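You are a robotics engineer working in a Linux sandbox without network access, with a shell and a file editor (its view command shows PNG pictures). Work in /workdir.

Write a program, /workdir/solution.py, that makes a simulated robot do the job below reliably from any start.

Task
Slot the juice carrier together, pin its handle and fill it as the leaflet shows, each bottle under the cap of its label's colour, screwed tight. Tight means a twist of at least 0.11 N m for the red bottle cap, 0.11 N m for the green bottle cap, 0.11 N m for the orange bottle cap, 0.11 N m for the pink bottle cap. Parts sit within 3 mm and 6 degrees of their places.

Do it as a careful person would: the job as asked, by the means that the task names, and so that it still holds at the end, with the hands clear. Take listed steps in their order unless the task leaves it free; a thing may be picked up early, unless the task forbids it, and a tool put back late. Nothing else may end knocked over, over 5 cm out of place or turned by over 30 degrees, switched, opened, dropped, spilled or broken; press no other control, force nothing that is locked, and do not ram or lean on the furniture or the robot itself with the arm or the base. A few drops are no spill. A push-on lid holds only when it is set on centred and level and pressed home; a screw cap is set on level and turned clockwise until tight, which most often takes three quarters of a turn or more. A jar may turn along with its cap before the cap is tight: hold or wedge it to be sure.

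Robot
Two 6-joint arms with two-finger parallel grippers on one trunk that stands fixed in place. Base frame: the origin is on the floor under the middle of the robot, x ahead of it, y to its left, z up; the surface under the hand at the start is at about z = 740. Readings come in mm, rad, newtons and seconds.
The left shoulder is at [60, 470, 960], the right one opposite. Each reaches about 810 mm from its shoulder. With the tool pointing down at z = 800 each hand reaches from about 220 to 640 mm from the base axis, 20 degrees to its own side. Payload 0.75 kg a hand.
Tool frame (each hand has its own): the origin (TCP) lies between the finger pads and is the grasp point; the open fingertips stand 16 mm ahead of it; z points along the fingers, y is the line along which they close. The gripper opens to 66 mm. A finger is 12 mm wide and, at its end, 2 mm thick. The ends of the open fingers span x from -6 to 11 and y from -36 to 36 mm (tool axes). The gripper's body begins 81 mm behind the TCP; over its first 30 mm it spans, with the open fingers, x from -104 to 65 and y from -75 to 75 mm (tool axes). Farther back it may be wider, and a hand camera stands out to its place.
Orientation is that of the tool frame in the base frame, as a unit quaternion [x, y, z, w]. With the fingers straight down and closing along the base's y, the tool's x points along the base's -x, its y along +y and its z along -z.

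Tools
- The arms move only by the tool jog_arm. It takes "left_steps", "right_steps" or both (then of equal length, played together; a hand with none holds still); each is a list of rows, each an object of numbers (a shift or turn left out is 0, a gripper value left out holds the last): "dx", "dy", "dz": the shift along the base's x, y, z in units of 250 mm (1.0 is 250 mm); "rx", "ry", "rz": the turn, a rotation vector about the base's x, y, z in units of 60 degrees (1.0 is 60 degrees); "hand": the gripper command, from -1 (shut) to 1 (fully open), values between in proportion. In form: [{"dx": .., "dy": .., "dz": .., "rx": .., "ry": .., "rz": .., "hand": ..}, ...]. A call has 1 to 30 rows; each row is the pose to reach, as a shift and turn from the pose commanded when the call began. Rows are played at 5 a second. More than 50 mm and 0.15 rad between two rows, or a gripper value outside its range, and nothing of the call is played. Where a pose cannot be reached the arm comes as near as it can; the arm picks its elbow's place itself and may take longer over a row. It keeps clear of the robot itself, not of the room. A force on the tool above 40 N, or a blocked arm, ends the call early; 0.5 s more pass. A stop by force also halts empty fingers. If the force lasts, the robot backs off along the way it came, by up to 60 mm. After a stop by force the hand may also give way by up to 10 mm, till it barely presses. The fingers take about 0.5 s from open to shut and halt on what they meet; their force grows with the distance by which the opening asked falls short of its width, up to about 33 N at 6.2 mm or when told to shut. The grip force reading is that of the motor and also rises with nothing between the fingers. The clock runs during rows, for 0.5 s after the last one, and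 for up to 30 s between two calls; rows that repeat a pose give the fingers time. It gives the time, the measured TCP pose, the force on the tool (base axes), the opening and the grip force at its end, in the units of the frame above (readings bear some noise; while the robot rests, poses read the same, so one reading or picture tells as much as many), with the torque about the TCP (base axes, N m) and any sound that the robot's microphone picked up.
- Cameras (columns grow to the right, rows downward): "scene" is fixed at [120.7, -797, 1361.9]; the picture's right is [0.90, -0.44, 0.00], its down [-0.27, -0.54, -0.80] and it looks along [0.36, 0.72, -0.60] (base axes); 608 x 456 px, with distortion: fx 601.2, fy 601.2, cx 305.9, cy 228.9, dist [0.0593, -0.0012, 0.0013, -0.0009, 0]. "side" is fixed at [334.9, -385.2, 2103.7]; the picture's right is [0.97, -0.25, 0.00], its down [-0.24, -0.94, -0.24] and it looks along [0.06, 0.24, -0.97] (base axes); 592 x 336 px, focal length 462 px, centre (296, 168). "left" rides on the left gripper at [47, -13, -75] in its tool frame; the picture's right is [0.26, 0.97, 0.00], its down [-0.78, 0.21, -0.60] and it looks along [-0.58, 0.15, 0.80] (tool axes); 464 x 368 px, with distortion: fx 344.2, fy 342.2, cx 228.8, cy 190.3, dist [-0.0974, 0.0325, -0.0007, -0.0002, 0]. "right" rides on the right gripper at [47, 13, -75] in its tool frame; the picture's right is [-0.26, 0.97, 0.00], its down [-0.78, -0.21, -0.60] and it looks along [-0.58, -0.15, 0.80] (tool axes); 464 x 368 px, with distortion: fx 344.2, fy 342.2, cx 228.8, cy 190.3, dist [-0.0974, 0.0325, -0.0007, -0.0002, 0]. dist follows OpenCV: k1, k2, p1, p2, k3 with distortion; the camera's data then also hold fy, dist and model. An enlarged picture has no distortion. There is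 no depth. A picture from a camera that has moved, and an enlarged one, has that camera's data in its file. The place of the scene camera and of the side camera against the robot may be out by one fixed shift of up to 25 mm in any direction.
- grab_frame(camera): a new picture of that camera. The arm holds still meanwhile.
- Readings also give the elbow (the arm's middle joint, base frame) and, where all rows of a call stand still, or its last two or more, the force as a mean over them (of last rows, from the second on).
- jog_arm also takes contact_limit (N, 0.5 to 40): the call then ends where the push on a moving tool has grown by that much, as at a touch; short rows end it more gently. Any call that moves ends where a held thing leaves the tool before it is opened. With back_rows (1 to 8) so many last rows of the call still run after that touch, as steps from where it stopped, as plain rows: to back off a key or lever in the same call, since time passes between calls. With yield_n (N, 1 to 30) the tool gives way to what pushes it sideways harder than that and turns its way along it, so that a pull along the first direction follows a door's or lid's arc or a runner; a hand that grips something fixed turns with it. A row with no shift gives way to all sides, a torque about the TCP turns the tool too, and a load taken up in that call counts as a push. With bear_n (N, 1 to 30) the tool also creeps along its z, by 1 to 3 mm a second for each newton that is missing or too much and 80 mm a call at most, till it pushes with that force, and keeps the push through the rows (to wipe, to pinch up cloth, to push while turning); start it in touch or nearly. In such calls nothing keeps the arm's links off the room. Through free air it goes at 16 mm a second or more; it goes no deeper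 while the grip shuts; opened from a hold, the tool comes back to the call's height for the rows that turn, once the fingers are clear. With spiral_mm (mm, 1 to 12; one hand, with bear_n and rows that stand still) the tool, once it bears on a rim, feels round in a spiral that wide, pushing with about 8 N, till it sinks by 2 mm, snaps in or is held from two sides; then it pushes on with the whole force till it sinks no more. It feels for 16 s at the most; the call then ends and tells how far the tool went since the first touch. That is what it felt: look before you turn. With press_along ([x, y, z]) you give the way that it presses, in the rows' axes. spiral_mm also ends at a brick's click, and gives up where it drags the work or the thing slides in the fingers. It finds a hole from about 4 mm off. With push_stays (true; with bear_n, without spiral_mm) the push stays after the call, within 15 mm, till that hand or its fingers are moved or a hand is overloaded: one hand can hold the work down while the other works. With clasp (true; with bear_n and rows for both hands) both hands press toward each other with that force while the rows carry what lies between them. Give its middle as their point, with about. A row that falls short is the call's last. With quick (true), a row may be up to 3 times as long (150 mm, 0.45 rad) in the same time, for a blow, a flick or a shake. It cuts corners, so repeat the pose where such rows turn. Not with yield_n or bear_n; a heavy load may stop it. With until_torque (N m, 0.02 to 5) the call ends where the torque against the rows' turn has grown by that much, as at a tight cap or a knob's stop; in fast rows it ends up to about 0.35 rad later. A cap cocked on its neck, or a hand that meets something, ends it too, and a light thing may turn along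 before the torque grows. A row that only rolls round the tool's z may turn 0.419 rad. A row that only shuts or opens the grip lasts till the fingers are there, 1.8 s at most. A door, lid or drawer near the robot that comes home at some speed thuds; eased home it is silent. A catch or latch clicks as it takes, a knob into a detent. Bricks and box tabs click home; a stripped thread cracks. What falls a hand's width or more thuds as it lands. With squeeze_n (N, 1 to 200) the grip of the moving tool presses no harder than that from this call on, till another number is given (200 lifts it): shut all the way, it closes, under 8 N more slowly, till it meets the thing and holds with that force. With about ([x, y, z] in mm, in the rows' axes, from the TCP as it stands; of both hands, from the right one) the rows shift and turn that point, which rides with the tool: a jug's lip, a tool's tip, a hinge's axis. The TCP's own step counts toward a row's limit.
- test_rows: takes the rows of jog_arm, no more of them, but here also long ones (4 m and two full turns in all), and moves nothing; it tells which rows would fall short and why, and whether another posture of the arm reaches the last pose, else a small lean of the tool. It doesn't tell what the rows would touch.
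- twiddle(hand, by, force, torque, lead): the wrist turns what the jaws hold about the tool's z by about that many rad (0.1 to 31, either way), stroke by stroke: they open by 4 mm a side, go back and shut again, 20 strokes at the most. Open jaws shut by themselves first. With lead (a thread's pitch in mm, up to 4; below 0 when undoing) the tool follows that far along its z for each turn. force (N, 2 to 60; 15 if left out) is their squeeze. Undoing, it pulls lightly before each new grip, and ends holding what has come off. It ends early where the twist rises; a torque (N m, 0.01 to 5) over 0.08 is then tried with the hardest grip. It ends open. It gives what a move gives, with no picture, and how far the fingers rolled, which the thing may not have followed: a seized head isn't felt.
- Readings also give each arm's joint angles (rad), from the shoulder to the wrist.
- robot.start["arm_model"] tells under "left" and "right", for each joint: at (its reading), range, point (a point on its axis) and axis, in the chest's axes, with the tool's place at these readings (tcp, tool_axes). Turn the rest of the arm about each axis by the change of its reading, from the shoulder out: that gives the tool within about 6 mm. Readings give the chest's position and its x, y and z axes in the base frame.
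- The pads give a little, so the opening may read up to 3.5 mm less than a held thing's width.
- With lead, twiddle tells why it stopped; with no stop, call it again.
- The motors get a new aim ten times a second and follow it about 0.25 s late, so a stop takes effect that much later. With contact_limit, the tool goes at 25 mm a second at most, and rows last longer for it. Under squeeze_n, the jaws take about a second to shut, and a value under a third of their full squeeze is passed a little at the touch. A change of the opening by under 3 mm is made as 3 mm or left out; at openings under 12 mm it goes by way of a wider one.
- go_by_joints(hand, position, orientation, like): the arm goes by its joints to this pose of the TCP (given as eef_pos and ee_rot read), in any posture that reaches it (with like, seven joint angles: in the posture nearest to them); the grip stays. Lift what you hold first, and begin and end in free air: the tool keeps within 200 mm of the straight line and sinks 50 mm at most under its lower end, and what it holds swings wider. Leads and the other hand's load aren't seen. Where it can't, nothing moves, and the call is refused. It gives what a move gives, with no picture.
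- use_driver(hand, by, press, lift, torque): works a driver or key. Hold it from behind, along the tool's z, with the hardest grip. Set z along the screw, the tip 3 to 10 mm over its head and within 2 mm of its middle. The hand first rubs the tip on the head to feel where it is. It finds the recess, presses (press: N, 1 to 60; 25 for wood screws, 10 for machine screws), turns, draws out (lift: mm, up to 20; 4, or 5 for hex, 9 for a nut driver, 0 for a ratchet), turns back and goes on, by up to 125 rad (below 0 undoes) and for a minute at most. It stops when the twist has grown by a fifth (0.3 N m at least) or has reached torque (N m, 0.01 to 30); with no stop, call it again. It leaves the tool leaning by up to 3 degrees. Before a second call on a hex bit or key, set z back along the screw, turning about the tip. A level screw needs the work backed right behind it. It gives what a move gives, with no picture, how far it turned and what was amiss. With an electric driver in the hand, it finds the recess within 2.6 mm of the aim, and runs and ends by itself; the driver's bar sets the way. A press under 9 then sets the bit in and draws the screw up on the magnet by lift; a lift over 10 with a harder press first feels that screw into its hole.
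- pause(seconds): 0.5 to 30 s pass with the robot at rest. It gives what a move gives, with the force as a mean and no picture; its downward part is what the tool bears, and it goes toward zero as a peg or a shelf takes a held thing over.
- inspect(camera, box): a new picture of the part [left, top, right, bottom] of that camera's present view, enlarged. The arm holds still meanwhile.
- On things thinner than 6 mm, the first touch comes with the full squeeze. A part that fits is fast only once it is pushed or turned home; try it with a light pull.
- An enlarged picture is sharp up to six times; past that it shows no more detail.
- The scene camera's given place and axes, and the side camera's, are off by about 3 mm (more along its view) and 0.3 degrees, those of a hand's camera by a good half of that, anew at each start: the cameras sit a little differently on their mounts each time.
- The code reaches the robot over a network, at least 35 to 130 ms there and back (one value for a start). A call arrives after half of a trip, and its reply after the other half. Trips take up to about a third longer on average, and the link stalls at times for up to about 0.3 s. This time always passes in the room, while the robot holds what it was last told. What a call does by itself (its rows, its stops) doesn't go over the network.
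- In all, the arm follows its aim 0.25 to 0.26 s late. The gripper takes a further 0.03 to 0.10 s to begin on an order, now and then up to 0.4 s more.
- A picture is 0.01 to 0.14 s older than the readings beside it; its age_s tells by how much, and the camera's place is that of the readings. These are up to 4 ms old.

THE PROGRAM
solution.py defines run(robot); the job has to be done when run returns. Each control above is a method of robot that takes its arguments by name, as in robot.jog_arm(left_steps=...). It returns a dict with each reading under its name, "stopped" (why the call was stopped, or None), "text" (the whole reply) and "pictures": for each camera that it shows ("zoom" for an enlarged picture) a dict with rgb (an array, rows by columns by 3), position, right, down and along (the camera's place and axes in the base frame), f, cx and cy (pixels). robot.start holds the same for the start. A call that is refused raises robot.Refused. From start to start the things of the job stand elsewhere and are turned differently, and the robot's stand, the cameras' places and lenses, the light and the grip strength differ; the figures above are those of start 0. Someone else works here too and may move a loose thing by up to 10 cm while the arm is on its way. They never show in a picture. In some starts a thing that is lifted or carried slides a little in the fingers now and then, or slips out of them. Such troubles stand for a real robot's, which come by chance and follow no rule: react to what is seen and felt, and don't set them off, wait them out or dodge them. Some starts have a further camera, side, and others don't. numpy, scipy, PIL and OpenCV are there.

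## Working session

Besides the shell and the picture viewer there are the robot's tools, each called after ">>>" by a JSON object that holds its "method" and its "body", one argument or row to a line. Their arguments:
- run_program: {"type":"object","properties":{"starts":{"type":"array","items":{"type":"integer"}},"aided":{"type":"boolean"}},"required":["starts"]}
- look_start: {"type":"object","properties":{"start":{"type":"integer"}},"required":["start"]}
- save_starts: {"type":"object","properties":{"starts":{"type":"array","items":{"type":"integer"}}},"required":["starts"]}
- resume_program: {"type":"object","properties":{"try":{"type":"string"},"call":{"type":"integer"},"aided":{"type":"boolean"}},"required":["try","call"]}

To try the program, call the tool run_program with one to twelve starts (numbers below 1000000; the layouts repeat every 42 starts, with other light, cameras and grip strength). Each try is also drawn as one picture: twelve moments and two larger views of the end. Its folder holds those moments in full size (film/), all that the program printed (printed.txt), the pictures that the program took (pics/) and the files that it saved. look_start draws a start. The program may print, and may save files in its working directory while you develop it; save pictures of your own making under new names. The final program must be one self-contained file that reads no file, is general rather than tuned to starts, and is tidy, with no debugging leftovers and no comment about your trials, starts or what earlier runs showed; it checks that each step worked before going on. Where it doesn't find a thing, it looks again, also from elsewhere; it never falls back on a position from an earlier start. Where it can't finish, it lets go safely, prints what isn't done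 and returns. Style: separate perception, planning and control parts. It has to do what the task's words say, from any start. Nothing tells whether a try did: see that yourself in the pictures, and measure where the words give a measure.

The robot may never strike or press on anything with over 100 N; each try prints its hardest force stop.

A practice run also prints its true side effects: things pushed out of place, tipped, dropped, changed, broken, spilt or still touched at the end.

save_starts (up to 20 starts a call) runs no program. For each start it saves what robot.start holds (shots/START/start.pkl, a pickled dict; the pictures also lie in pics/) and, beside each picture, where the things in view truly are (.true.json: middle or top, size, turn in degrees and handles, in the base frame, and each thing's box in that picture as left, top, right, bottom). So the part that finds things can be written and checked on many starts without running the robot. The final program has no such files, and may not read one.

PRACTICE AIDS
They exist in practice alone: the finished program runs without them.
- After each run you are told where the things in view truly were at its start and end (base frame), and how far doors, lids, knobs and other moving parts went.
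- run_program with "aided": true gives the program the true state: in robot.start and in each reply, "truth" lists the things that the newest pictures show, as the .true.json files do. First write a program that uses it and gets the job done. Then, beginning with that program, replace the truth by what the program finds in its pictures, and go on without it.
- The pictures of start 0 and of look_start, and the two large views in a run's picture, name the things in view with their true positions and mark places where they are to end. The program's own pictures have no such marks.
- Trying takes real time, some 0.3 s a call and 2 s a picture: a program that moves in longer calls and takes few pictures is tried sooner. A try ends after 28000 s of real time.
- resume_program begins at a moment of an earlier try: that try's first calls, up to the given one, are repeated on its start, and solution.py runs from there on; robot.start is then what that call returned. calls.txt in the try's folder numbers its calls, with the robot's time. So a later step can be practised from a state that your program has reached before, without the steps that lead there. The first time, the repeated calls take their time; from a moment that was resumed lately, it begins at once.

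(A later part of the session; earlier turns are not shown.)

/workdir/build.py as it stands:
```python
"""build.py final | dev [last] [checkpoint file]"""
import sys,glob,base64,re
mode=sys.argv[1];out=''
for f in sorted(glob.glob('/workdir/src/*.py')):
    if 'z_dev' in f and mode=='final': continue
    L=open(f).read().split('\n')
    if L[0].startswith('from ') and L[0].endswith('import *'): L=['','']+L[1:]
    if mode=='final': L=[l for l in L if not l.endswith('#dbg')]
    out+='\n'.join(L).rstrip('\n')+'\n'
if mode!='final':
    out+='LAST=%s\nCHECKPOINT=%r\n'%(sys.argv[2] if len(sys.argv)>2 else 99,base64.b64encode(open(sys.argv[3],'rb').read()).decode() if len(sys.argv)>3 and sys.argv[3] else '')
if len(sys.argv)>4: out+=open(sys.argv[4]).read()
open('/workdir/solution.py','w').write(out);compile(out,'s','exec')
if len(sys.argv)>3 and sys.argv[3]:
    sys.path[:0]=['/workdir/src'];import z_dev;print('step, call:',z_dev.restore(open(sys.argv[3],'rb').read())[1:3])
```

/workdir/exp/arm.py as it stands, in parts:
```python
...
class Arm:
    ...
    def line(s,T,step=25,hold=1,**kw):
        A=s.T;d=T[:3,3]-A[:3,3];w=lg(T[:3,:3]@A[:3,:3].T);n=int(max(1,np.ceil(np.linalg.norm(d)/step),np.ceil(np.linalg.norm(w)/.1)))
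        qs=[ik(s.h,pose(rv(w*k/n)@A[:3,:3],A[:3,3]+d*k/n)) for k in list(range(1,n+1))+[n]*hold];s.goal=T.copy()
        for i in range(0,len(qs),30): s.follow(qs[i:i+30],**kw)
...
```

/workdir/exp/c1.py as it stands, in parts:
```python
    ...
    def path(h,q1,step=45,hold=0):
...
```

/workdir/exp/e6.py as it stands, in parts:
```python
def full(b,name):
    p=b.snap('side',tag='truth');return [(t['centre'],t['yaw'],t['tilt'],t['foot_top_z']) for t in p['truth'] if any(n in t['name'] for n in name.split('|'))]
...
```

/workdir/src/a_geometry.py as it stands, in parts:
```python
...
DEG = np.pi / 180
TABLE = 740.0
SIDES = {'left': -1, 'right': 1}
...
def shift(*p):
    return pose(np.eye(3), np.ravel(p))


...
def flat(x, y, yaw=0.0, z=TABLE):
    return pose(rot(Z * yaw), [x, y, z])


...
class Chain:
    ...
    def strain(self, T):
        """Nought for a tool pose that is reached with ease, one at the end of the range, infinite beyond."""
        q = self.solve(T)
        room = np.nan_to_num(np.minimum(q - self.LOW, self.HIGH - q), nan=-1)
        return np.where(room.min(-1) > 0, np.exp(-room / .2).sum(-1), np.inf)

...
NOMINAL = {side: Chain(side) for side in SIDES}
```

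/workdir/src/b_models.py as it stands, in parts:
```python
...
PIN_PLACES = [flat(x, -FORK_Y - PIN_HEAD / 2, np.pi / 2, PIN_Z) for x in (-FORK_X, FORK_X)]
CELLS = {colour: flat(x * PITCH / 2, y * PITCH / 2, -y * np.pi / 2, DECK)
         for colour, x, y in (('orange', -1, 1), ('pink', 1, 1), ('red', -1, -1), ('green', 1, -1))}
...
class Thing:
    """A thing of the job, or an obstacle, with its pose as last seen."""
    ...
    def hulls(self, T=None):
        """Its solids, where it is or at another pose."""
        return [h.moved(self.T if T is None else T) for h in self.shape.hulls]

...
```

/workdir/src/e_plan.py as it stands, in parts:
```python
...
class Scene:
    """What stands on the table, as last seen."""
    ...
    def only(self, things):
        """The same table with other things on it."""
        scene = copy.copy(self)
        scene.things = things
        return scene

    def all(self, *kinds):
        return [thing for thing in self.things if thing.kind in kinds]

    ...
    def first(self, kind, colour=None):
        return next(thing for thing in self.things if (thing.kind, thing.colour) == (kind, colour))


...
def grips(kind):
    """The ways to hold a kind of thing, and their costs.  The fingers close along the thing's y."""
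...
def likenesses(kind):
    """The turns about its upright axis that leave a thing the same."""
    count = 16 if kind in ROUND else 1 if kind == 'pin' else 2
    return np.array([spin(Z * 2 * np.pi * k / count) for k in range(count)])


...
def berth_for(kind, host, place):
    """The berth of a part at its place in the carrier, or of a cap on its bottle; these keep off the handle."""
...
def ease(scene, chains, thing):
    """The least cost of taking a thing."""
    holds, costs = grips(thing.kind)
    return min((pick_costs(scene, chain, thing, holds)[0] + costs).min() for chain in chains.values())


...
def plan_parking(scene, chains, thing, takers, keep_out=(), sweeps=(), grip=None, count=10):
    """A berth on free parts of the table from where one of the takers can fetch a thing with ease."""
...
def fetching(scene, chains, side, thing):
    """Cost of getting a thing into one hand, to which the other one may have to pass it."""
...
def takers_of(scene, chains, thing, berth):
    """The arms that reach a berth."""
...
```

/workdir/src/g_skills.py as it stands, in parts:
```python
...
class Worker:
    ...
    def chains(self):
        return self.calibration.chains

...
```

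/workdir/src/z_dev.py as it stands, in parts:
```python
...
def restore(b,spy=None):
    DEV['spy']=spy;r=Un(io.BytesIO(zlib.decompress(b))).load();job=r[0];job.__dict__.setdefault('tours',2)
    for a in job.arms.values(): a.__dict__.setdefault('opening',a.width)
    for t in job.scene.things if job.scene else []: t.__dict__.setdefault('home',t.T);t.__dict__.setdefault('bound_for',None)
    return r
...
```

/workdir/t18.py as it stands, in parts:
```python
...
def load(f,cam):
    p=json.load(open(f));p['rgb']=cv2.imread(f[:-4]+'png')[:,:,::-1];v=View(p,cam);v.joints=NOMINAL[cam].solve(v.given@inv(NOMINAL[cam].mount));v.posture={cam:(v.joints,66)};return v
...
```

```bash
cd /workdir && cat dbg.py; cat t19.py | head -30; cat > t20.py <<'E'
from dbg import *
import builtins,time,traceback
builtins.note=lambda *a:None;builtins.dump=lambda *a,**k:None;builtins.DEV={'n':0};builtins.traceback=traceback
from z_dev import *
import matplotlib
E
python t20.py
```

```text
from ld import *
from c_vision import *
def mkview(p,cal):
    h=p['cam'];v=View(p,h);v.p=p;v.joints=NOMINAL[h].solve(v.given@inv(NOMINAL[h].mount)) if h in SIDES else None;repose(v,cal);return v
def repose(v,cal):
    h=v.camera;v.T=cal.camera_pose(h,v.given,v.joints)
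    if h in SIDES: v.blockers=[f.moved(v.T@inv(cal.chains[h].mount)).grown(1.5) for f in fingers(v.p['r'][h+'_gripper_width'])]
def draw(v,items,k=2,im=None,col=(0,255,0),others=(),gamma=1):
    if im is None: im=cv2.resize(np.ascontiguousarray(v.rgb[:,:,::-1]),None,fx=k,fy=k,interpolation=cv2.INTER_CUBIC);im=(255*(im/255)**gamma).astype(np.uint8)
    for sh,T in items:
        m=v.marks(sh,T,others)
        for u in v.pixels(apply(T,m[:,:3])): cv2.circle(im,tuple(np.round((u+.5)*k-.5).astype(int)),0 if k<2 else 1,col,-1)
    return im
def truths(D):
    out=[]
    for t in list(D['truth'])+[t for p in D['log'] for t in p['reply'].get('truth',[])]:
        if not any(o['name']==t['name'] and o['centre']==t['centre'] for o in out): out.append(t)
    return out
def tpose(t): return flat(*t['centre'][:2],t['yaw']*DEG,t['foot_top_z'][0])
def scene12(s):
    D=load(12,s);cal=pickle.load(open('cal12.pkl','rb'))[s];tr=truths(D);F=[t for t in tr if 'floor' in t['name']][0]
    A=flat(*cal.places[0])@inv(tpose(F));A=shift(flat(*cal.places[0])[:3,3]-tpose(F)[:3,3])
    for t in tr: t['T']=A@tpose(t)
    return [mkview(p,cal) for p in D['log']],tr,cal
import sys,re,json,glob,os,pickle;sys.path[:0]=['/workdir/src']
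from z_dev import *
def pics(run):
    d='runs/'+run;nums=[int(l.split()[0]) for l in open(d+'/calls.txt') if l.split()[-1] in('grab_frame','inspect')]
    fs=sorted([f for f in glob.glob(d+'/pics/*.json') if not os.path.basename(f).startswith('000_') and 'true' not in f],key=lambda f:int(os.path.basename(f).split('_')[0]));return dict(zip(nums,fs))
def views_at(job,P,c,cams,width=30):
    views=[];post={s:(a.rest,66) for s,a in job.arms.items()}
    for k,cam in enumerate(cams):
        f=P[c-len(cams)+1+k];p=json.load(open(f));p['rgb']=cv2.imread(f[:-4]+'png')[:,:,::-1];v=View(p,cam)
        if cam in SIDES: v.joints=NOMINAL[cam].solve(v.given@inv(NOMINAL[cam].mount));post[cam]=(v.joints,width)
        v.posture=post;views.append(job.eyes.place(v))
    return views
if __name__=='__main__':
    job=restore(open('runs/030_start1/ck04.bin','rb').read())[0];P=pics('030_start1');b=job.scene.first('cross');others=job.scene.solids([b])
    v=views_at(job,P,460,['scene','side','scene','side']);t=time.time();f=locate(v,b,others);print(f.match,fmt(untwist(inv(b.T)@f.T)),time.time()-t)
    os.chdir('v');dump(job,'x',v[2:],[f],[b.T])Traceback (most recent call last):
  File "/workdir/t20.py", line 5, in <module>
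    import matplotlib
ModuleNotFoundError: No module named 'matplotlib'
```

View /workdir/runs/031_start3/film.png

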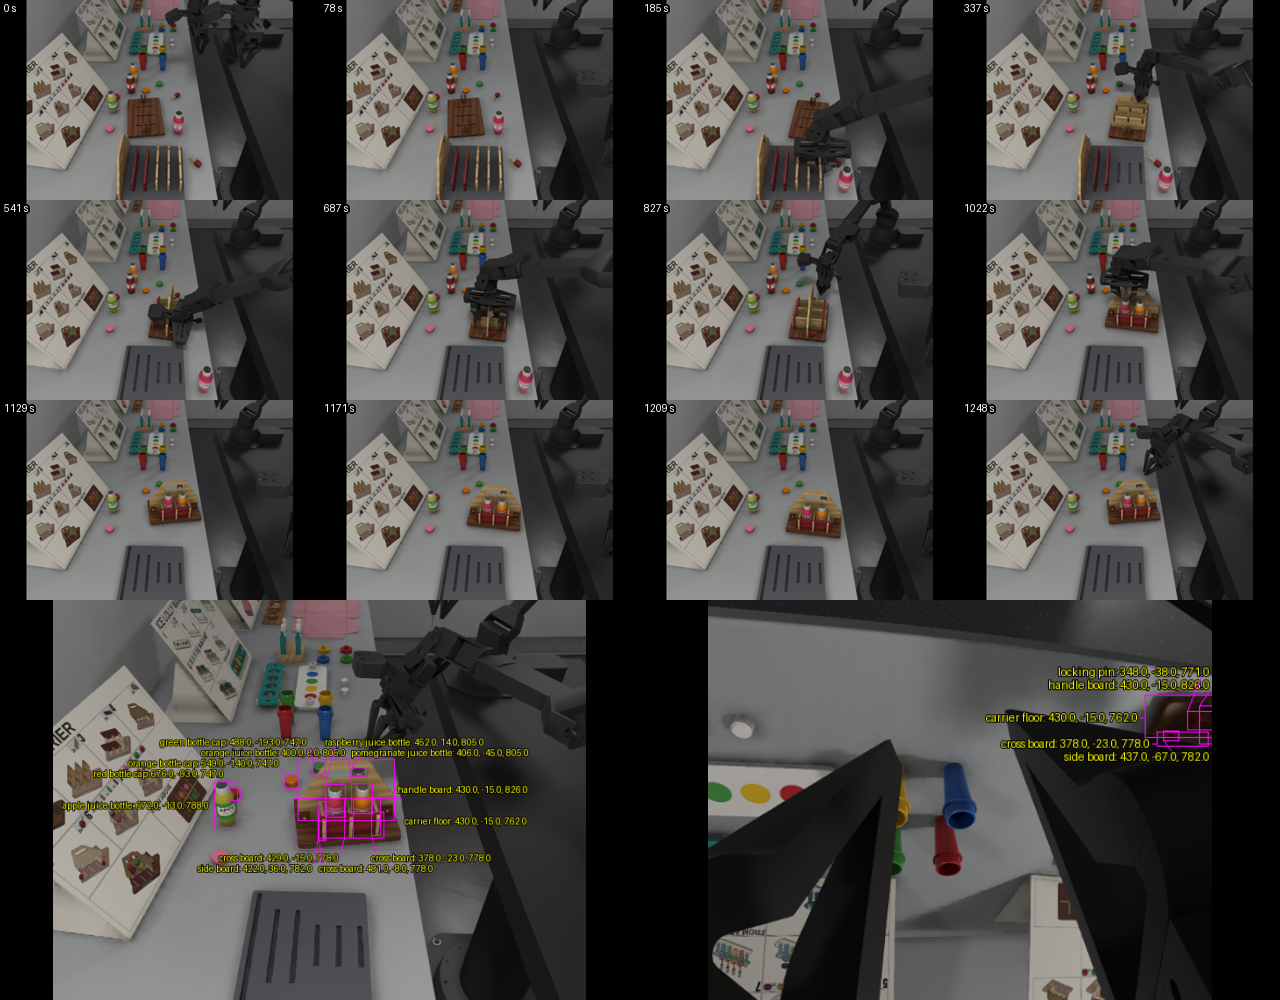

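```bash
cd /workdir && cat > t20.py <<'E'
import sys,os;sys.path[:0]=['/workdir/src']
from z_dev import *
def px(p): return (int(500-p[1]*.9),int(800-p[0]*.9))
def topmap(scene,marks=()):
    im=np.full((760,1000,3),255,np.uint8)
    for t in scene.things:
        for h in t.hulls():
            c=np.array([px(p) for p in h.corners]);col={'red':(0,0,255),'green':(0,160,0),'orange':(0,140,255),'pink':(200,100,255)}.get(t.colour,(150,150,150) if t.kind=='stranger' else (0,0,0))
            cv2.polylines(im,[cv2.convexHull(c)],True,col,1)
    cv2.line(im,px((scene.front,600)),px((scene.front,-600)),(255,0,0));cv2.line(im,px((0,scene.left)),px((900,scene.left)),(255,0,0));cv2.line(im,px((0,scene.right)),px((900,scene.right)),(255,0,0))
    for p,col in marks: cv2.circle(im,px(p),2,col,-1)
    return im[:700]
if __name__=='__main__':
  ims=[]
  for s,ck,kind,col in ((2,11,'pin',None),(3,16,'bottle','green')):
    job=restore(open(f'runs/031_start{s}/ck{ck}.bin','rb').read())[0];sc=job.scene;t=sc.first(kind,col)
    berth=berth_for(kind,sc.carrier.T,PIN_PLACES[1] if kind=='pin' else CELLS[col])
    takers=takers_of(sc,job.chains,t,berth);print(s,t,t.T[:3,3],takers,sc.front,sc.left,sc.right,{h:ease(sc,{h:c},t) for h,c in job.chains.items()})
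    print({h:fetching(sc,job.chains,h,t) for h in SIDES})
    b=plan_parking(sc,job.chains,t,takers,Thing('carrier',sc.carrier.T).hulls(),(),berth.grips and berth.grips[0][0]);print(b)
    b=plan_parking(sc,job.chains,t,takers,(),(),berth.grips and berth.grips[0][0]);print(b and b.goals[:,:2,3])
    marks=[]
    for x in range(250,760,14):
      for y in range(-400,400,14):
        T=flat(x,y,0,TABLE+8*(kind=='pin'));tools=T@likenesses('cap')[:,None]@grips(kind)[0]
        ok={h:np.isfinite(c.strain(tools)).any() for h,c in job.chains.items()}
        if all(ok.values()): marks.append(((x,y),(0,200,200)))
    ims.append(topmap(sc,marks))
  cv2.imwrite('v/a.png',np.hstack([i[:,80:920] for i in ims]))
E
python t20.py
```

```text
2 pin [601.5   6.5 748. ] ['right'] 251.79359965953734 470.39017473324816 -206.06922174616062 {'left': np.float64(inf), 'right': np.float64(inf)}
{'left': 3.0, 'right': 3.0}
[]
[]
3 green bottle [668.9  -9.3 740. ] ['right'] 300.2030272851528 425.21666041041567 -239.56366031771148 {'left': np.float64(inf), 'right': np.float64(inf)}
{'left': 3.0, 'right': 3.0}
[]
[]
```

View /workdir/v/a.png

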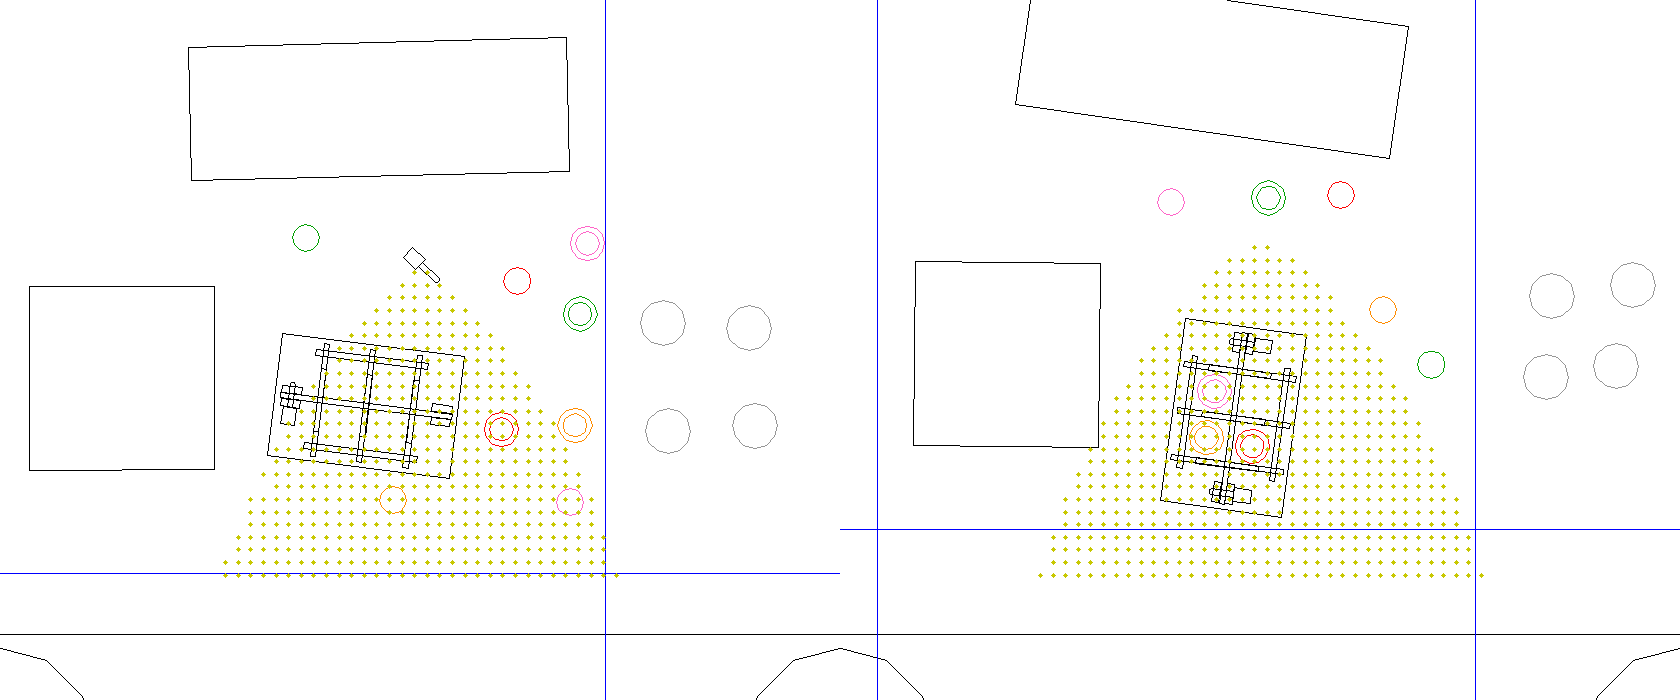

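```bash
cd /workdir && sed -n '/^class Chain/,$p' src/a_geometry.py; sed -n '/^def pointing/,/^$/p' src/a_geometry.py; ls shots | tr '\n' ' '; ls old
```

```text
class Chain:
    """Kinematics and weight of one arm, from the joint angles as they are read.

    Its errors are the offsets of the six joints, a twist of its foot and a twist of its camera.
    """

    UPPER = np.array([59.55, 0, 300])
    FORE = 300.0
    HAND = 199.8
    LOW = np.array([-1.9, -1.5, 0.5, -2.4, 0.28, -2.95])      # the range that plans keep to
    HIGH = np.array([1.9, 1.15, 2.8, 2.4, 2.1, 2.95])

    def __init__(self, side, errors=np.zeros(18)):
        self.sign = s = SIDES[side]
        self.offsets = errors[:6]
        self.foot = shift(60, -470 * s, 960) @ twist(errors[6:12])
        self.shoulder = self.foot[:3, 3]
        along = unit(np.array([-.5762, -.1531 * s, .8028]))
        down = unit(np.cross(along, [-.2564 * s, .9666, 0]))
        self.mount = pose(np.c_[np.cross(down, along), down, along], [47, 12.6 * s, -76.55]) @ twist(errors[12:])

    def links(self, q):
        """Points on the joint axes, the axes, and the tool's pose."""
        s, q = self.sign, q + self.offsets
        waist = self.foot[:3, :3] @ rot(Z * s * q[0])
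        elbow = self.shoulder + waist @ rot(Y * q[1]) @ self.UPPER
        fore = waist @ rot(Y * (q[1] + q[2]))
        wrist = elbow + fore[:, 2] * self.FORE
        rolled = fore @ rot(Z * s * q[3])
        R = rolled @ rot(Y * q[4]) @ rot(Z * s * q[5])
        points = np.array([self.shoulder, self.shoulder, elbow, wrist, wrist, wrist])
        axes = np.array([s * waist[:, 2], waist[:, 1], waist[:, 1], s * fore[:, 2], rolled[:, 1], s * R[:, 2]])
        return points, axes, pose(R, wrist + R[:, 2] * self.HAND)

    def tool(self, q):
        return self.links(q)[2]

    def jacobian(self, q, point=None):
        points, axes, T = self.links(q)
        return np.c_[np.cross(axes, (T[:3, 3] if point is None else point) - points), axes].T

    def weight(self, q):
        """Joint torques (N m) from the arm's own weight."""
        points, axes, T = self.links(q)
        shoulder, elbow, wrist = points[1:4]
        masses = [(1, .79, .3 * shoulder + .7 * elbow), (2, .32, .65 * elbow + .35 * wrist),
                  (3, .41, .15 * elbow + .85 * wrist), (4, .115, wrist + T[:3, 2] * 40),
                  (5, .7, wrist + T[:3, 2] * 110 - T[:3, 0] * 10)]
        levers = np.cross(axes, Z)
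        return sum((np.arange(6) <= last) * mass * 9.81e-3 * ((centre - points) * levers).sum(1)
                   for last, mass, centre in masses)

    def solve(self, T):
        """Joint angles for one tool pose or an array of them; NaN beyond the arm's length."""
        s, a, b = self.sign, np.linalg.norm(self.UPPER), self.FORE
        T = inv(self.foot) @ T
        x, y, z = np.moveaxis(T[..., :3, 3] - T[..., :3, 2] * self.HAND, -1, 0)
        azimuth, slope, d = np.arctan2(y, x), np.arctan2(np.hypot(x, y), z), np.sqrt(x * x + y * y + z * z)
        with np.errstate(invalid='ignore'):
            upper = slope - np.arccos((a * a + d * d - b * b) / (2 * a * d))
            fore = slope + np.arccos((b * b + d * d - a * a) / (2 * b * d))
        upper = upper - np.arctan2(self.UPPER[0], self.UPPER[2])
        ca, sa, cf, sf = (v[..., None] for v in (np.cos(azimuth), np.sin(azimuth), np.cos(fore), np.sin(fore)))
        outward, across = ca * T[..., 0, :3] + sa * T[..., 1, :3], ca * T[..., 1, :3] - sa * T[..., 0, :3]
        under, along = cf * outward - sf * T[..., 2, :3], sf * outward + cf * T[..., 2, :3]
        q = [s * azimuth, upper, fore - upper, s * np.arctan2(across[..., 2], under[..., 2]),
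             np.arccos(along[..., 2].clip(-1, 1)), s * np.arctan2(along[..., 1], -along[..., 0])]
        return np.stack(q, -1) - self.offsets

    def strain(self, T):
        """Nought for a tool pose that is reached with ease, one at the end of the range, infinite beyond."""
        q = self.solve(T)
        room = np.nan_to_num(np.minimum(q - self.LOW, self.HIGH - q), nan=-1)
        return np.where(room.min(-1) > 0, np.exp(-room / .2).sum(-1), np.inf)

    def joints_read(self, reply, side):
        """Joint angles from a reply, sharpened by its finer reading of the tool's pose."""
        q = np.array(reply[side + '_joint angles'])[[0, 1, 3, 4, 5, 6]]
        T = self.tool(q)
        R = Rotation.from_quat(reply[side + '_ee_rot']).as_matrix()
        miss = np.r_[reply[side + '_eef_pos'] - T[:3, 3], rotvec(R @ T[:3, :3].T)]
        trust = 1 / np.repeat([.12, .0015], 3)
        J = self.jacobian(q) * trust[:, None]
        return q + np.linalg.solve(J.T @ J + np.eye(6) / .00065 ** 2, J.T @ (miss * trust))

    def looking_at(self, target, azimuth, tilt, distance, roll=0.0):
        """Tool pose that brings a point into the part of the picture above the fingers."""
        T = pointing(azimuth, tilt, roll)
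        sight = self.mount[:3, :3] @ unit(np.array([0, -.26, 1]))
        return shift(target - T[:3, :3] @ (self.mount[:3, 3] + distance * sight)) @ T


NOMINAL = {side: Chain(side) for side in SIDES}
def pointing(azimuth, tilt, roll=0.0):
    """Tool turned from straight down so that it points out towards an azimuth."""
    return spin(Z * azimuth) @ spin(-Y * tilt) @ DOWN @ spin(Z * roll)

0 1 10 11 12 13 14 15 16 17 18 19 2 20 21 22 23 24 25 26 27 28 29 3 30 31 4 5 6 7 8 9 body.pkl
cal12.pkl
src1
src_ctx7
src_ctx9
t1.pkl
t1.py
t2.pkl
t2.py
t3.py
t4.py
t5.py
t6.py
t7.py
t8.py
world0.pkl
world1.pkl
world11.pkl
world14.pkl
world17.pkl
world21.pkl
world24.pkl
world27.pkl
world28.pkl
world31.pkl
world4.pkl
world8.pkl
```

```bash
cd /workdir && cat src/f_control.py | sed -n 1,200p
```

```text
from e_plan import *
# ======================================================================== control


class Trouble(Exception):
    """A step did not work out."""


class OutOfReach(Trouble):
    """A step cannot be done where the carrier stands."""


class Missing(Trouble):
    """A thing is not where it should be."""

    def __init__(self, thing):
        super().__init__(f'the {thing} is not where it should be')
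        self.thing = thing


class Link:
    """The robot and its latest readings."""

    def __init__(self, robot):
        self.robot, self.readings = robot, robot.start

    def ask(self, name, **arguments):
        try:
            return getattr(self.robot, name)(**arguments)
        except self.robot.Refused as refusal:
            raise Trouble(f'the robot refused {name}: {refusal}') from None

    def call(self, name, **arguments):
        self.readings = self.ask(name, **arguments)
        return self.readings

    def picture(self, camera, box=None):
        if box is None:
            return self.ask('grab_frame', camera=camera)['pictures'][camera]
        return self.ask('inspect', camera=camera, box=box)['pictures']['zoom']


class Arm:
    """Moves one arm.  Each joint's command leads its target by what sag and friction take away."""

    SAG = np.array([0, 2.6, 2.2, 11, 8, 0]) * 1e-3              # rad per N m of weight
    PLAY = np.array([1.5, 0, 0, 2.5, 3, 3]) * 1e-3              # rad lost to friction
    PLAY_GAIN = np.array([0, 1.8, 1.7, 2, 2, 0]) * 1e-3         # and more of it per N m of weight
    SOFTNESS = np.array([4, 5.8, 5.8, 24, 13, 40]) * 1e-3       # rad per N m of load
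    FINEST = np.array([.6, .7, .8, 1.5, 1.5, 3]) * 1e-3         # smaller moves are left out
    TRIFLE = np.array([2, 4, 4, 0, 0, 0]) * 1e-3                # smaller moves back are left to other joints

    def __init__(self, link, side, calibration):
        self.link, self.side, self.calibration = link, side, calibration
        self.learnt, self.heading, self.bias = np.zeros((2, 6)), np.zeros(6), np.zeros(6)
        self.target = self.aim = self.rest = self.q
        self.sent = NOMINAL[side].tool(self.aim)
        self.in_step = False                # whether the robot's own aim is known exactly
        self.held, self.in_hand, self.opening = None, None, self.width

    @property
    def chain(self):
        return self.calibration.chains[self.side]

    @property
    def q(self):
        return NOMINAL[self.side].joints_read(self.link.readings, self.side)

    @property
    def T(self):
        return self.chain.tool(self.q)

    @property
    def width(self):
        return self.link.readings[self.side + '_gripper_width']

    @property
    def twist(self):
        """The moment about the tool's z, friction and all."""
        return self.link.readings[self.side + '_moment'] @ self.T[:3, 2]

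    def holds(self, kind):
        """Whether the shut fingers are as far apart as such a thing keeps them."""
        return abs(self.width - THICKNESS[kind] + 1) < 3.5

    def lead(self, q):
        weight = self.chain.weight(q)
        learnt = self.learnt.mean(0) + self.heading * (self.learnt[1] - self.learnt[0]) / 2
        return self.bias - self.SAG * weight + self.heading * (self.PLAY + self.PLAY_GAIN * np.abs(weight)) + learnt

    def jump(self, q):
        """Goes through free air by the robot's own planning, after which its aim is known."""
        aim = q - self.SAG * self.chain.weight(q) + self.learnt.mean(0)
        T = NOMINAL[self.side].tool(aim)
        self.link.call('go_by_joints', hand=self.side, position=T[:3, 3].tolist(),
                       orientation=Rotation.from_matrix(T[:3, :3]).as_quat().tolist(), like=np.insert(q, 2, 0).tolist())
        self.heading, self.bias = np.zeros(6), np.zeros(6)
        self.target, self.aim, self.sent, self.in_step = q, aim, T, True

    def send(self, poses, opening=None, **options):
        """Plays commanded poses; returns why the robot stopped, if it did."""
        path = []
        for A, B in zip([self.sent] + poses, poses):
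            count = int(max(gap(A, B) / 48, np.linalg.norm(untwist(inv(A) @ B)[3:]) / .145)) + 1
            path += [between(A, B, (k + 1) / count) for k in range(count)]
        hand = {} if opening is None else {'hand': float(np.clip(opening / 33 - 1, -1, 1))}
        self.opening = self.opening if opening is None else opening
        for first in range(0, len(path), 30):
            rows = [np.r_[(T[:3, 3] - self.sent[:3, 3]) / 250, rotvec(T[:3, :3] @ self.sent[:3, :3].T) / (60 * DEG)]
                    for T in path[first:first + 30]]
            rows = [dict(zip(('dx', 'dy', 'dz', 'rx', 'ry', 'rz'), row.tolist()), **hand) for row in rows]
            reply = self.link.call('jog_arm', **{self.side + '_steps': rows}, **options)
            self.sent = path[first + len(rows) - 1]
            if reply['stopped']:
                self.target = self.aim = self.q
                self.sent, self.in_step = NOMINAL[self.side].tool(self.aim), False
                self.heading, self.bias = np.zeros(6), .85 * self.SAG * self.chain.weight(self.aim)
            if self.held and opening is None and not self.holds(self.held.kind):
                lost, self.held = self.held, None
                raise Missing(lost)
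            if reply['stopped']:
                return reply['stopped']
        return None

    @property
    def focus(self):
        """The point that matters most, against the tool: the fingertips, or the leading end of what they hold."""
        if not self.held:
            return shift(PAD, 0, TIP - 6)
        return self.in_hand @ shift((PIN_HEAD / 2 + PIN_SHAFT) * (self.held.kind == 'pin'), 0, 0)

    def miss(self, T):
        """How far the focus is from where a tool pose would have it."""
        return (self.T @ self.focus - T @ self.focus)[:3, 3]

    def sparing(self, at, q):
        """Joint angles that do for q without turning a heavy joint back by a trifle, which it does badly."""
        change, frozen = q - at, np.zeros(6, bool)
        for _ in range(3):
            stuck = (change * self.heading < 0) & (np.abs(change) < self.TRIFLE)
            if not stuck.any():
                break
            frozen |= stuck
            J = self.chain.jacobian(q, (self.chain.tool(q) @ self.focus)[:3, 3]) * np.repeat([1, 70], 3)[:, None]
            change = np.zeros(6)
            change[~frozen] = np.linalg.lstsq(J[:, ~frozen], J @ (q - at), rcond=None)[0]
        return at + change

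    def follow(self, joints, free=True, push=0.0, exact=False, **options):
        """Goes through joint angles.  In free air the arm learns from where it ends; in touch it may push."""
        if not np.isfinite(joints).all():
            raise Trouble('a pose is out of reach')
        start = at = self.q if free else self.target
        poses = []
        for q, force in zip(joints, np.zeros((len(joints), 3)) + push):
            q = q if exact else self.sparing(at, q)
            moves = np.abs(q - at) > self.FINEST
            at, self.heading = np.where(moves, q, at), np.where(moves, np.sign(q - at), self.heading)
            self.aim = np.where(moves, q + self.lead(q), self.aim)
            load = self.chain.jacobian(q)[:3].T @ force / 1000
            poses.append(NOMINAL[self.side].tool(self.aim + self.SOFTNESS * load))
        self.target = at
        stopped = self.send(poses, **options)
        if free and not stopped:
            q = self.q
            miss = self.aim - q - self.lead(q)
            share = np.where((q - start) * self.heading > .0015, .7, miss * self.heading > 0)
            self.learnt[(self.heading > 0).astype(int), np.arange(6)] += share * miss
            self.learnt = self.learnt.clip(-.02, .02)
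        return stopped

    def travel(self, corners, step):
        """Goes along straight lines in joint space and slows down towards the end."""
        line = [self.q]
        for q in corners:
            line += list(joint_line(self.chain, line[-1], q, step))
        ending = [line[-1] + share * (line[-2] - line[-1]) for share in (.45, .15, 0, 0)]
        return self.follow(line[1:-1] + ending)

    def glide(self, T, step=10.0, free=True, **options):
        """Goes along a straight line to a tool pose."""
        start = self.T if free else self.chain.tool(self.target)
        count = int(max(gap(start, T), 200 * np.linalg.norm(untwist(inv(start) @ T)[3:])) / step) + 1
        poses = np.array([between(start, T, min(k / count, 1)) for k in range(1, count + 2)])
        return self.follow(self.chain.solve(poses), free, **options)

    def settle(self, T, tolerance=.7, tries=3, across=None):
        """Corrects the pose till the focus is within a tolerance, or only across a direction."""
        for _ in range(tries):
            miss = self.miss(T) if across is None else np.cross(self.miss(T), across)
            if np.linalg.norm(miss) < tolerance and np.linalg.norm(untwist(inv(T) @ self.T)[3:]) < .9 * DEG:
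                break
            self.glide(T)

    def grip(self, opening, squeeze=200):
        return self.send([self.sent] * 3, opening, squeeze_n=squeeze)


class Eyes:
    """Takes pictures and works out where their cameras were and what of the robot they show."""
```

```bash
cd /workdir && cat > t21.py <<'E'
import sys,os,json,glob;sys.path[:0]=['/workdir/src']
from z_dev import *
def truth(s):
    out={}
    for f in glob.glob(f'shots/{s}/pics/*.true.json'):
        d=json.load(open(f));d=d if isinstance(d,list) else d.get('things') or list(d.values())[0]
        for t in d: out[(t['name'],tuple(t['centre']))]=t
    return list(out.values())
if __name__=='__main__':
  print(truth(0)[0])
  for s in range(32):
    row=[]
    for t in truth(s):
        kind='pin' if 'pin' in t['name'] else 'cap' if 'cap' in t['name'] else 'bottle' if 'bottle' in t['name'] else None
        if not kind: continue
        T=flat(*t['centre'][:2],t['yaw']*DEG,TABLE+8*(kind=='pin'))
        if kind=='pin': T=T@shift(-13.5,0,0)
        th=Thing(kind,T);sc=Scene([Thing('floor',flat(0,0)),th],200,500).only([th,Thing('stand',flat(0,0))])
        e=ease(sc,NOMINAL,th);r=min(np.hypot(*(c.shoulder-T[:3,3])[:2]) for c in NOMINAL.values())
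        if e>2.2: row.append('%s(%d,%d) r%d e%.1f'%(kind,*T[:2,3],r,e))
    print(s,len(truth(s)),*row)
E
python t21.py
```

```text
{'name': 'carrier floor', 'centre': [427.0, -112.0, 762.0], 'size': [204.0, 136.0, 44.0], 'yaw': -86.0, 'tilt': 0, 'foot_top_z': [740.0, 784.0], 'box': [-14, 31, 126, 164]}
0 16
1 16
2 16 pin(604,-13) r710 einf
3 16 bottle(672,-13) r763 einf cap(676,-93) r722 einf
4 16
5 16
6 16
7 16
8 16
9 16 pin(612,41) r699 e2.6
10 16
11 16
12 16
13 16
14 16
15 16 pin(681,94) r726 einf
16 16 pin(658,-57) r726 einf
17 16
18 16
19 16
20 16 pin(638,-50) r714 einf cap(625,15) r725 einf
21 16
22 16
23 16
24 16
25 16
26 16
27 16
28 16
29 16 pin(590,46) r678 einf
30 16
31 16
```

```bash
cd /workdir && cp -r src old/src_ctx10 && python build.py dev 1
```

```text
(no output)
```

>>> {"method": "run_program", "body": {
  "starts": [6,7,9,10,12,13,15,16,18],
  "aided": true
}}

```text
start 6: the simulator could not run this start; take another

start 7: the program ran to its end; ended at 82 s after 59 calls; force stops 0; side effects: none; picture: runs/032_start7/film.png
truly, at the start (base frame, mm): carrier floor middle [566.0, 74.0, 762.0], turned 179.0 degrees; cross board middle [397.0, 278.0, 775.0], turned -90.0 degrees; cross board middle [431.0, 278.0, 775.0], turned -90.0 degrees; cross board middle [465.0, 278.0, 775.0], turned -90.0 degrees; side board middle [499.0, 278.0, 770.0], turned -90.0 degrees; side board middle [533.0, 278.0, 770.0], turned -90.0 degrees; handle board middle [567.0, 278.0, 814.0], turned -90.0 degrees; locking pin middle [388.0, 128.0, 748.0], turned -16.0 degrees; locking pin middle [553.0, -271.0, 748.0], turned -124.0 degrees; pomegranate juice bottle middle [410.0, 21.0, 788.0], turned 157.0 degrees; apple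 juice bottle middle [487.0, -133.0, 788.0], turned 111.0 degrees; orange juice bottle middle [443.0, -44.0, 788.0], turned -13.0 degrees; raspberry juice bottle middle [657.0, -175.0, 788.0], turned -121.0 degrees; red bottle cap middle [363.0, -119.0, 747.0], turned 23.0 degrees; green bottle cap middle [630.0, -110.0, 747.0], turned 115.0 degrees; orange bottle cap middle [548.0, -159.0, 747.0], turned -130.0 degrees
truly, at the end (base frame, mm): carrier floor middle [566.0, 74.0, 762.0], turned 179.0 degrees; cross board middle [397.0, 278.0, 775.0], turned -90.0 degrees; cross board middle [431.0, 278.0, 775.0], turned -90.0 degrees; cross board middle [465.0, 278.0, 775.0], turned -90.0 degrees; side board middle [499.0, 278.0, 770.0], turned -90.0 degrees; side board middle [533.0, 278.0, 770.0], turned -90.0 degrees; handle board middle [567.0, 278.0, 814.0], turned -90.0 degrees; locking pin middle [388.0, 128.0, 748.0], turned -16.0 degrees; locking pin middle [553.0, -271.0, 748.0], turned -124.0 degrees; pomegranate juice bottle middle [410.0, 21.0, 788.0], turned 157.0 degrees; apple juice bottle middle [487.0, -133.0, 788.0], turned 111.0 degrees; orange juice bottle middle [443.0, -44.0, 788.0], turned -13.0 degrees; raspberry juice bottle middle [657.0, -175.0, 788.0], turned -121.0 degrees; red bottle cap middle [363.0, -119.0, 747.0], turned 23.0 degrees; green bottle cap middle [630.0, -110.0, 747.0], turned 115.0 degrees; orange bottle cap middle [548.0, -159.0, 747.0], turned -130.0 degrees
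== end call 59 t 81.3 real 676

start 9: the simulator could not run this start; take another

start 10: the simulator could not run this start; take another

start 12: the program ran to its end; ended at 95 s after 61 calls; force stops 0; side effects: none; picture: runs/032_start12/film.png
truly, at the start (base frame, mm): carrier floor middle [440.0, 5.0, 762.0], turned -90.0 degrees; cross board middle [320.0, 238.0, 775.0], turned -92.0 degrees; cross board middle [354.0, 237.0, 775.0], turned -92.0 degrees; cross board middle [388.0, 236.0, 775.0], turned -92.0 degrees; side board middle [422.0, 235.0, 770.0], turned -92.0 degrees; side board middle [456.0, 234.0, 770.0], turned -92.0 degrees; handle board middle [490.0, 232.0, 814.0], turned -92.0 degrees; locking pin middle [555.0, 135.0, 748.0], turned 151.0 degrees; locking pin middle [287.0, 63.0, 748.0], turned 169.0 degrees; pomegranate juice bottle middle [532.0, -201.0, 788.0], turned -68.0 degrees; apple juice bottle middle [458.0, -180.0, 788.0], turned -168.0 degrees; orange juice bottle middle [532.0, -287.0, 788.0], turned 151.0 degrees; raspberry juice bottle middle [552.0, -48.0, 788.0], turned -156.0 degrees; red bottle cap middle [400.0, -185.0, 747.0], turned 171.0 degrees; green bottle cap middle [311.0, -85.0, 747.0], turned 82.0 degrees; orange bottle cap middle [467.0, -260.0, 747.0], turned 141.0 degrees
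truly, at the end (base frame, mm): carrier floor middle [440.0, 5.0, 762.0], turned -90.0 degrees; cross board middle [320.0, 238.0, 775.0], turned -92.0 degrees; cross board middle [354.0, 237.0, 775.0], turned -92.0 degrees; cross board middle [388.0, 236.0, 775.0], turned -92.0 degrees; side board middle [422.0, 235.0, 770.0], turned -92.0 degrees; side board middle [456.0, 234.0, 770.0], turned -92.0 degrees; handle board middle [490.0, 232.0, 814.0], turned -92.0 degrees; locking pin middle [555.0, 135.0, 748.0], turned 151.0 degrees; locking pin middle [287.0, 63.0, 748.0], turned 169.0 degrees; pomegranate juice bottle middle [532.0, -201.0, 788.0], turned -68.0 degrees; apple juice bottle middle [458.0, -180.0, 788.0], turned -168.0 degrees; orange juice bottle middle [532.0, -287.0, 788.0], turned 151.0 degrees; raspberry juice bottle middle [552.0, -48.0, 788.0], turned -156.0 degrees; red bottle cap middle [400.0, -185.0, 747.0], turned 171.0 degrees; green bottle cap middle [311.0, -85.0, 747.0], turned 82.0 degrees; orange bottle cap middle [467.0, -260.0, 747.0], turned 141.0 degrees
== end call 61 t 94.7 real 678

start 13: the program ran to its end; ended at 87 s after 59 calls; force stops 0; side effects: none; picture: runs/032_start13/film.png
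truly, at the start (base frame, mm): carrier floor middle [441.0, 31.0, 762.0], turned -88.0 degrees; cross board middle [378.0, 294.0, 775.0], turned -96.0 degrees; cross board middle [411.0, 291.0, 775.0], turned -96.0 degrees; cross board middle [445.0, 287.0, 775.0], turned -96.0 degrees; side board middle [479.0, 283.0, 770.0], turned -96.0 degrees; side board middle [513.0, 280.0, 770.0], turned -96.0 degrees; handle board middle [547.0, 276.0, 814.0], turned -96.0 degrees; locking pin middle [421.0, -156.0, 748.0], turned -161.0 degrees; locking pin middle [317.0, 140.0, 748.0], turned 150.0 degrees; pomegranate juice bottle middle [642.0, -206.0, 788.0], turned -131.0 degrees; apple juice bottle middle [560.0, 100.0, 788.0], turned 160.0 degrees; orange juice bottle middle [301.0, -1.0, 788.0], turned -171.0 degrees; raspberry juice bottle middle [362.0, -127.0, 788.0], turned -169.0 degrees; red bottle cap middle [292.0, -71.0, 747.0], turned 174.0 degrees; green bottle cap middle [311.0, 64.0, 747.0], turned 180.0 degrees; orange bottle cap middle [315.0, -287.0, 747.0], turned -137.0 degrees
truly, at the end (base frame, mm): carrier floor middle [441.0, 31.0, 762.0], turned -88.0 degrees; cross board middle [378.0, 294.0, 775.0], turned -96.0 degrees; cross board middle [411.0, 291.0, 775.0], turned -96.0 degrees; cross board middle [445.0, 287.0, 775.0], turned -96.0 degrees; side board middle [479.0, 283.0, 770.0], turned -96.0 degrees; side board middle [513.0, 280.0, 770.0], turned -96.0 degrees; handle board middle [547.0, 276.0, 814.0], turned -96.0 degrees; locking pin middle [421.0, -156.0, 748.0], turned -161.0 degrees; locking pin middle [317.0, 140.0, 748.0], turned 150.0 degrees; pomegranate juice bottle middle [642.0, -206.0, 788.0], turned -131.0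 degrees; apple juice bottle middle [560.0, 100.0, 788.0], turned 160.0 degrees; orange juice bottle middle [301.0, -1.0, 788.0], turned -171.0 degrees; raspberry juice bottle middle [362.0, -127.0, 788.0], turned -169.0 degrees; red bottle cap middle [292.0, -71.0, 747.0], turned 174.0 degrees; green bottle cap middle [311.0, 64.0, 747.0], turned 180.0 degrees; orange bottle cap middle [315.0, -287.0, 747.0], turned -137.0 degrees
== end call 59 t 86.4 real 667

start 15: the simulator could not run this start; take another

start 16: the program ran to its end; ended at 89 s after 59 calls; force stops 0; side effects: none; picture: runs/032_start16/film.png
truly, at the start (base frame, mm): carrier floor middle [486.0, -45.0, 762.0], turned 80.0 degrees; cross board middle [462.0, 190.0, 775.0], turned -89.0 degrees; cross board middle [496.0, 191.0, 775.0], turned -89.0 degrees; cross board middle [530.0, 192.0, 775.0], turned -89.0 degrees; side board middle [564.0, 192.0, 770.0], turned -89.0 degrees; side board middle [598.0, 193.0, 770.0], turned -89.0 degrees; handle board middle [632.0, 194.0, 814.0], turned -89.0 degrees; locking pin middle [649.0, -67.0, 748.0], turned -134.0 degrees; locking pin middle [507.0, -257.0, 748.0], turned 134.0 degrees; pomegranate juice bottle middle [614.0, -157.0, 788.0], turned 106.0 degrees; apple juice bottle middle [302.0, -372.0, 788.0], turned 107.0 degrees; orange juice bottle middle [338.0, -132.0, 788.0], turned 17.0 degrees; raspberry juice bottle middle [626.0, -327.0, 788.0], turned 50.0 degrees; red bottle cap middle [381.0, -199.0, 747.0], turned 113.0 degrees; green bottle cap middle [343.0, -44.0, 747.0], turned 164.0 degrees; orange bottle cap middle [569.0, -249.0, 747.0], turned 99.0 degrees
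truly, at the end (base frame, mm): carrier floor middle [486.0, -45.0, 762.0], turned 80.0 degrees; cross board middle [462.0, 190.0, 775.0], turned -89.0 degrees; cross board middle [496.0, 191.0, 775.0], turned -89.0 degrees; cross board middle [530.0, 192.0, 775.0], turned -89.0 degrees; side board middle [564.0, 192.0, 770.0], turned -89.0 degrees; side board middle [598.0, 193.0, 770.0], turned -89.0 degrees; handle board middle [632.0, 194.0, 814.0], turned -89.0 degrees; locking pin middle [649.0, -67.0, 748.0], turned -134.0 degrees; locking pin middle [507.0, -257.0, 748.0], turned 134.0 degrees; pomegranate juice bottle middle [614.0, -157.0, 788.0], turned 106.0 degrees; apple juice bottle middle [302.0, -372.0, 788.0], turned 107.0 degrees; orange juice bottle middle [338.0, -132.0, 788.0], turned 17.0 degrees; raspberry juice bottle middle [626.0, -327.0, 788.0], turned 50.0 degrees; red bottle cap middle [381.0, -199.0, 747.0], turned 113.0 degrees; green bottle cap middle [343.0, -44.0, 747.0], turned 164.0 degrees; orange bottle cap middle [569.0, -249.0, 747.0], turned 99.0 degrees
== end call 59 t 88.4 real 676

start 18: the simulator could not run this start; take another
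```

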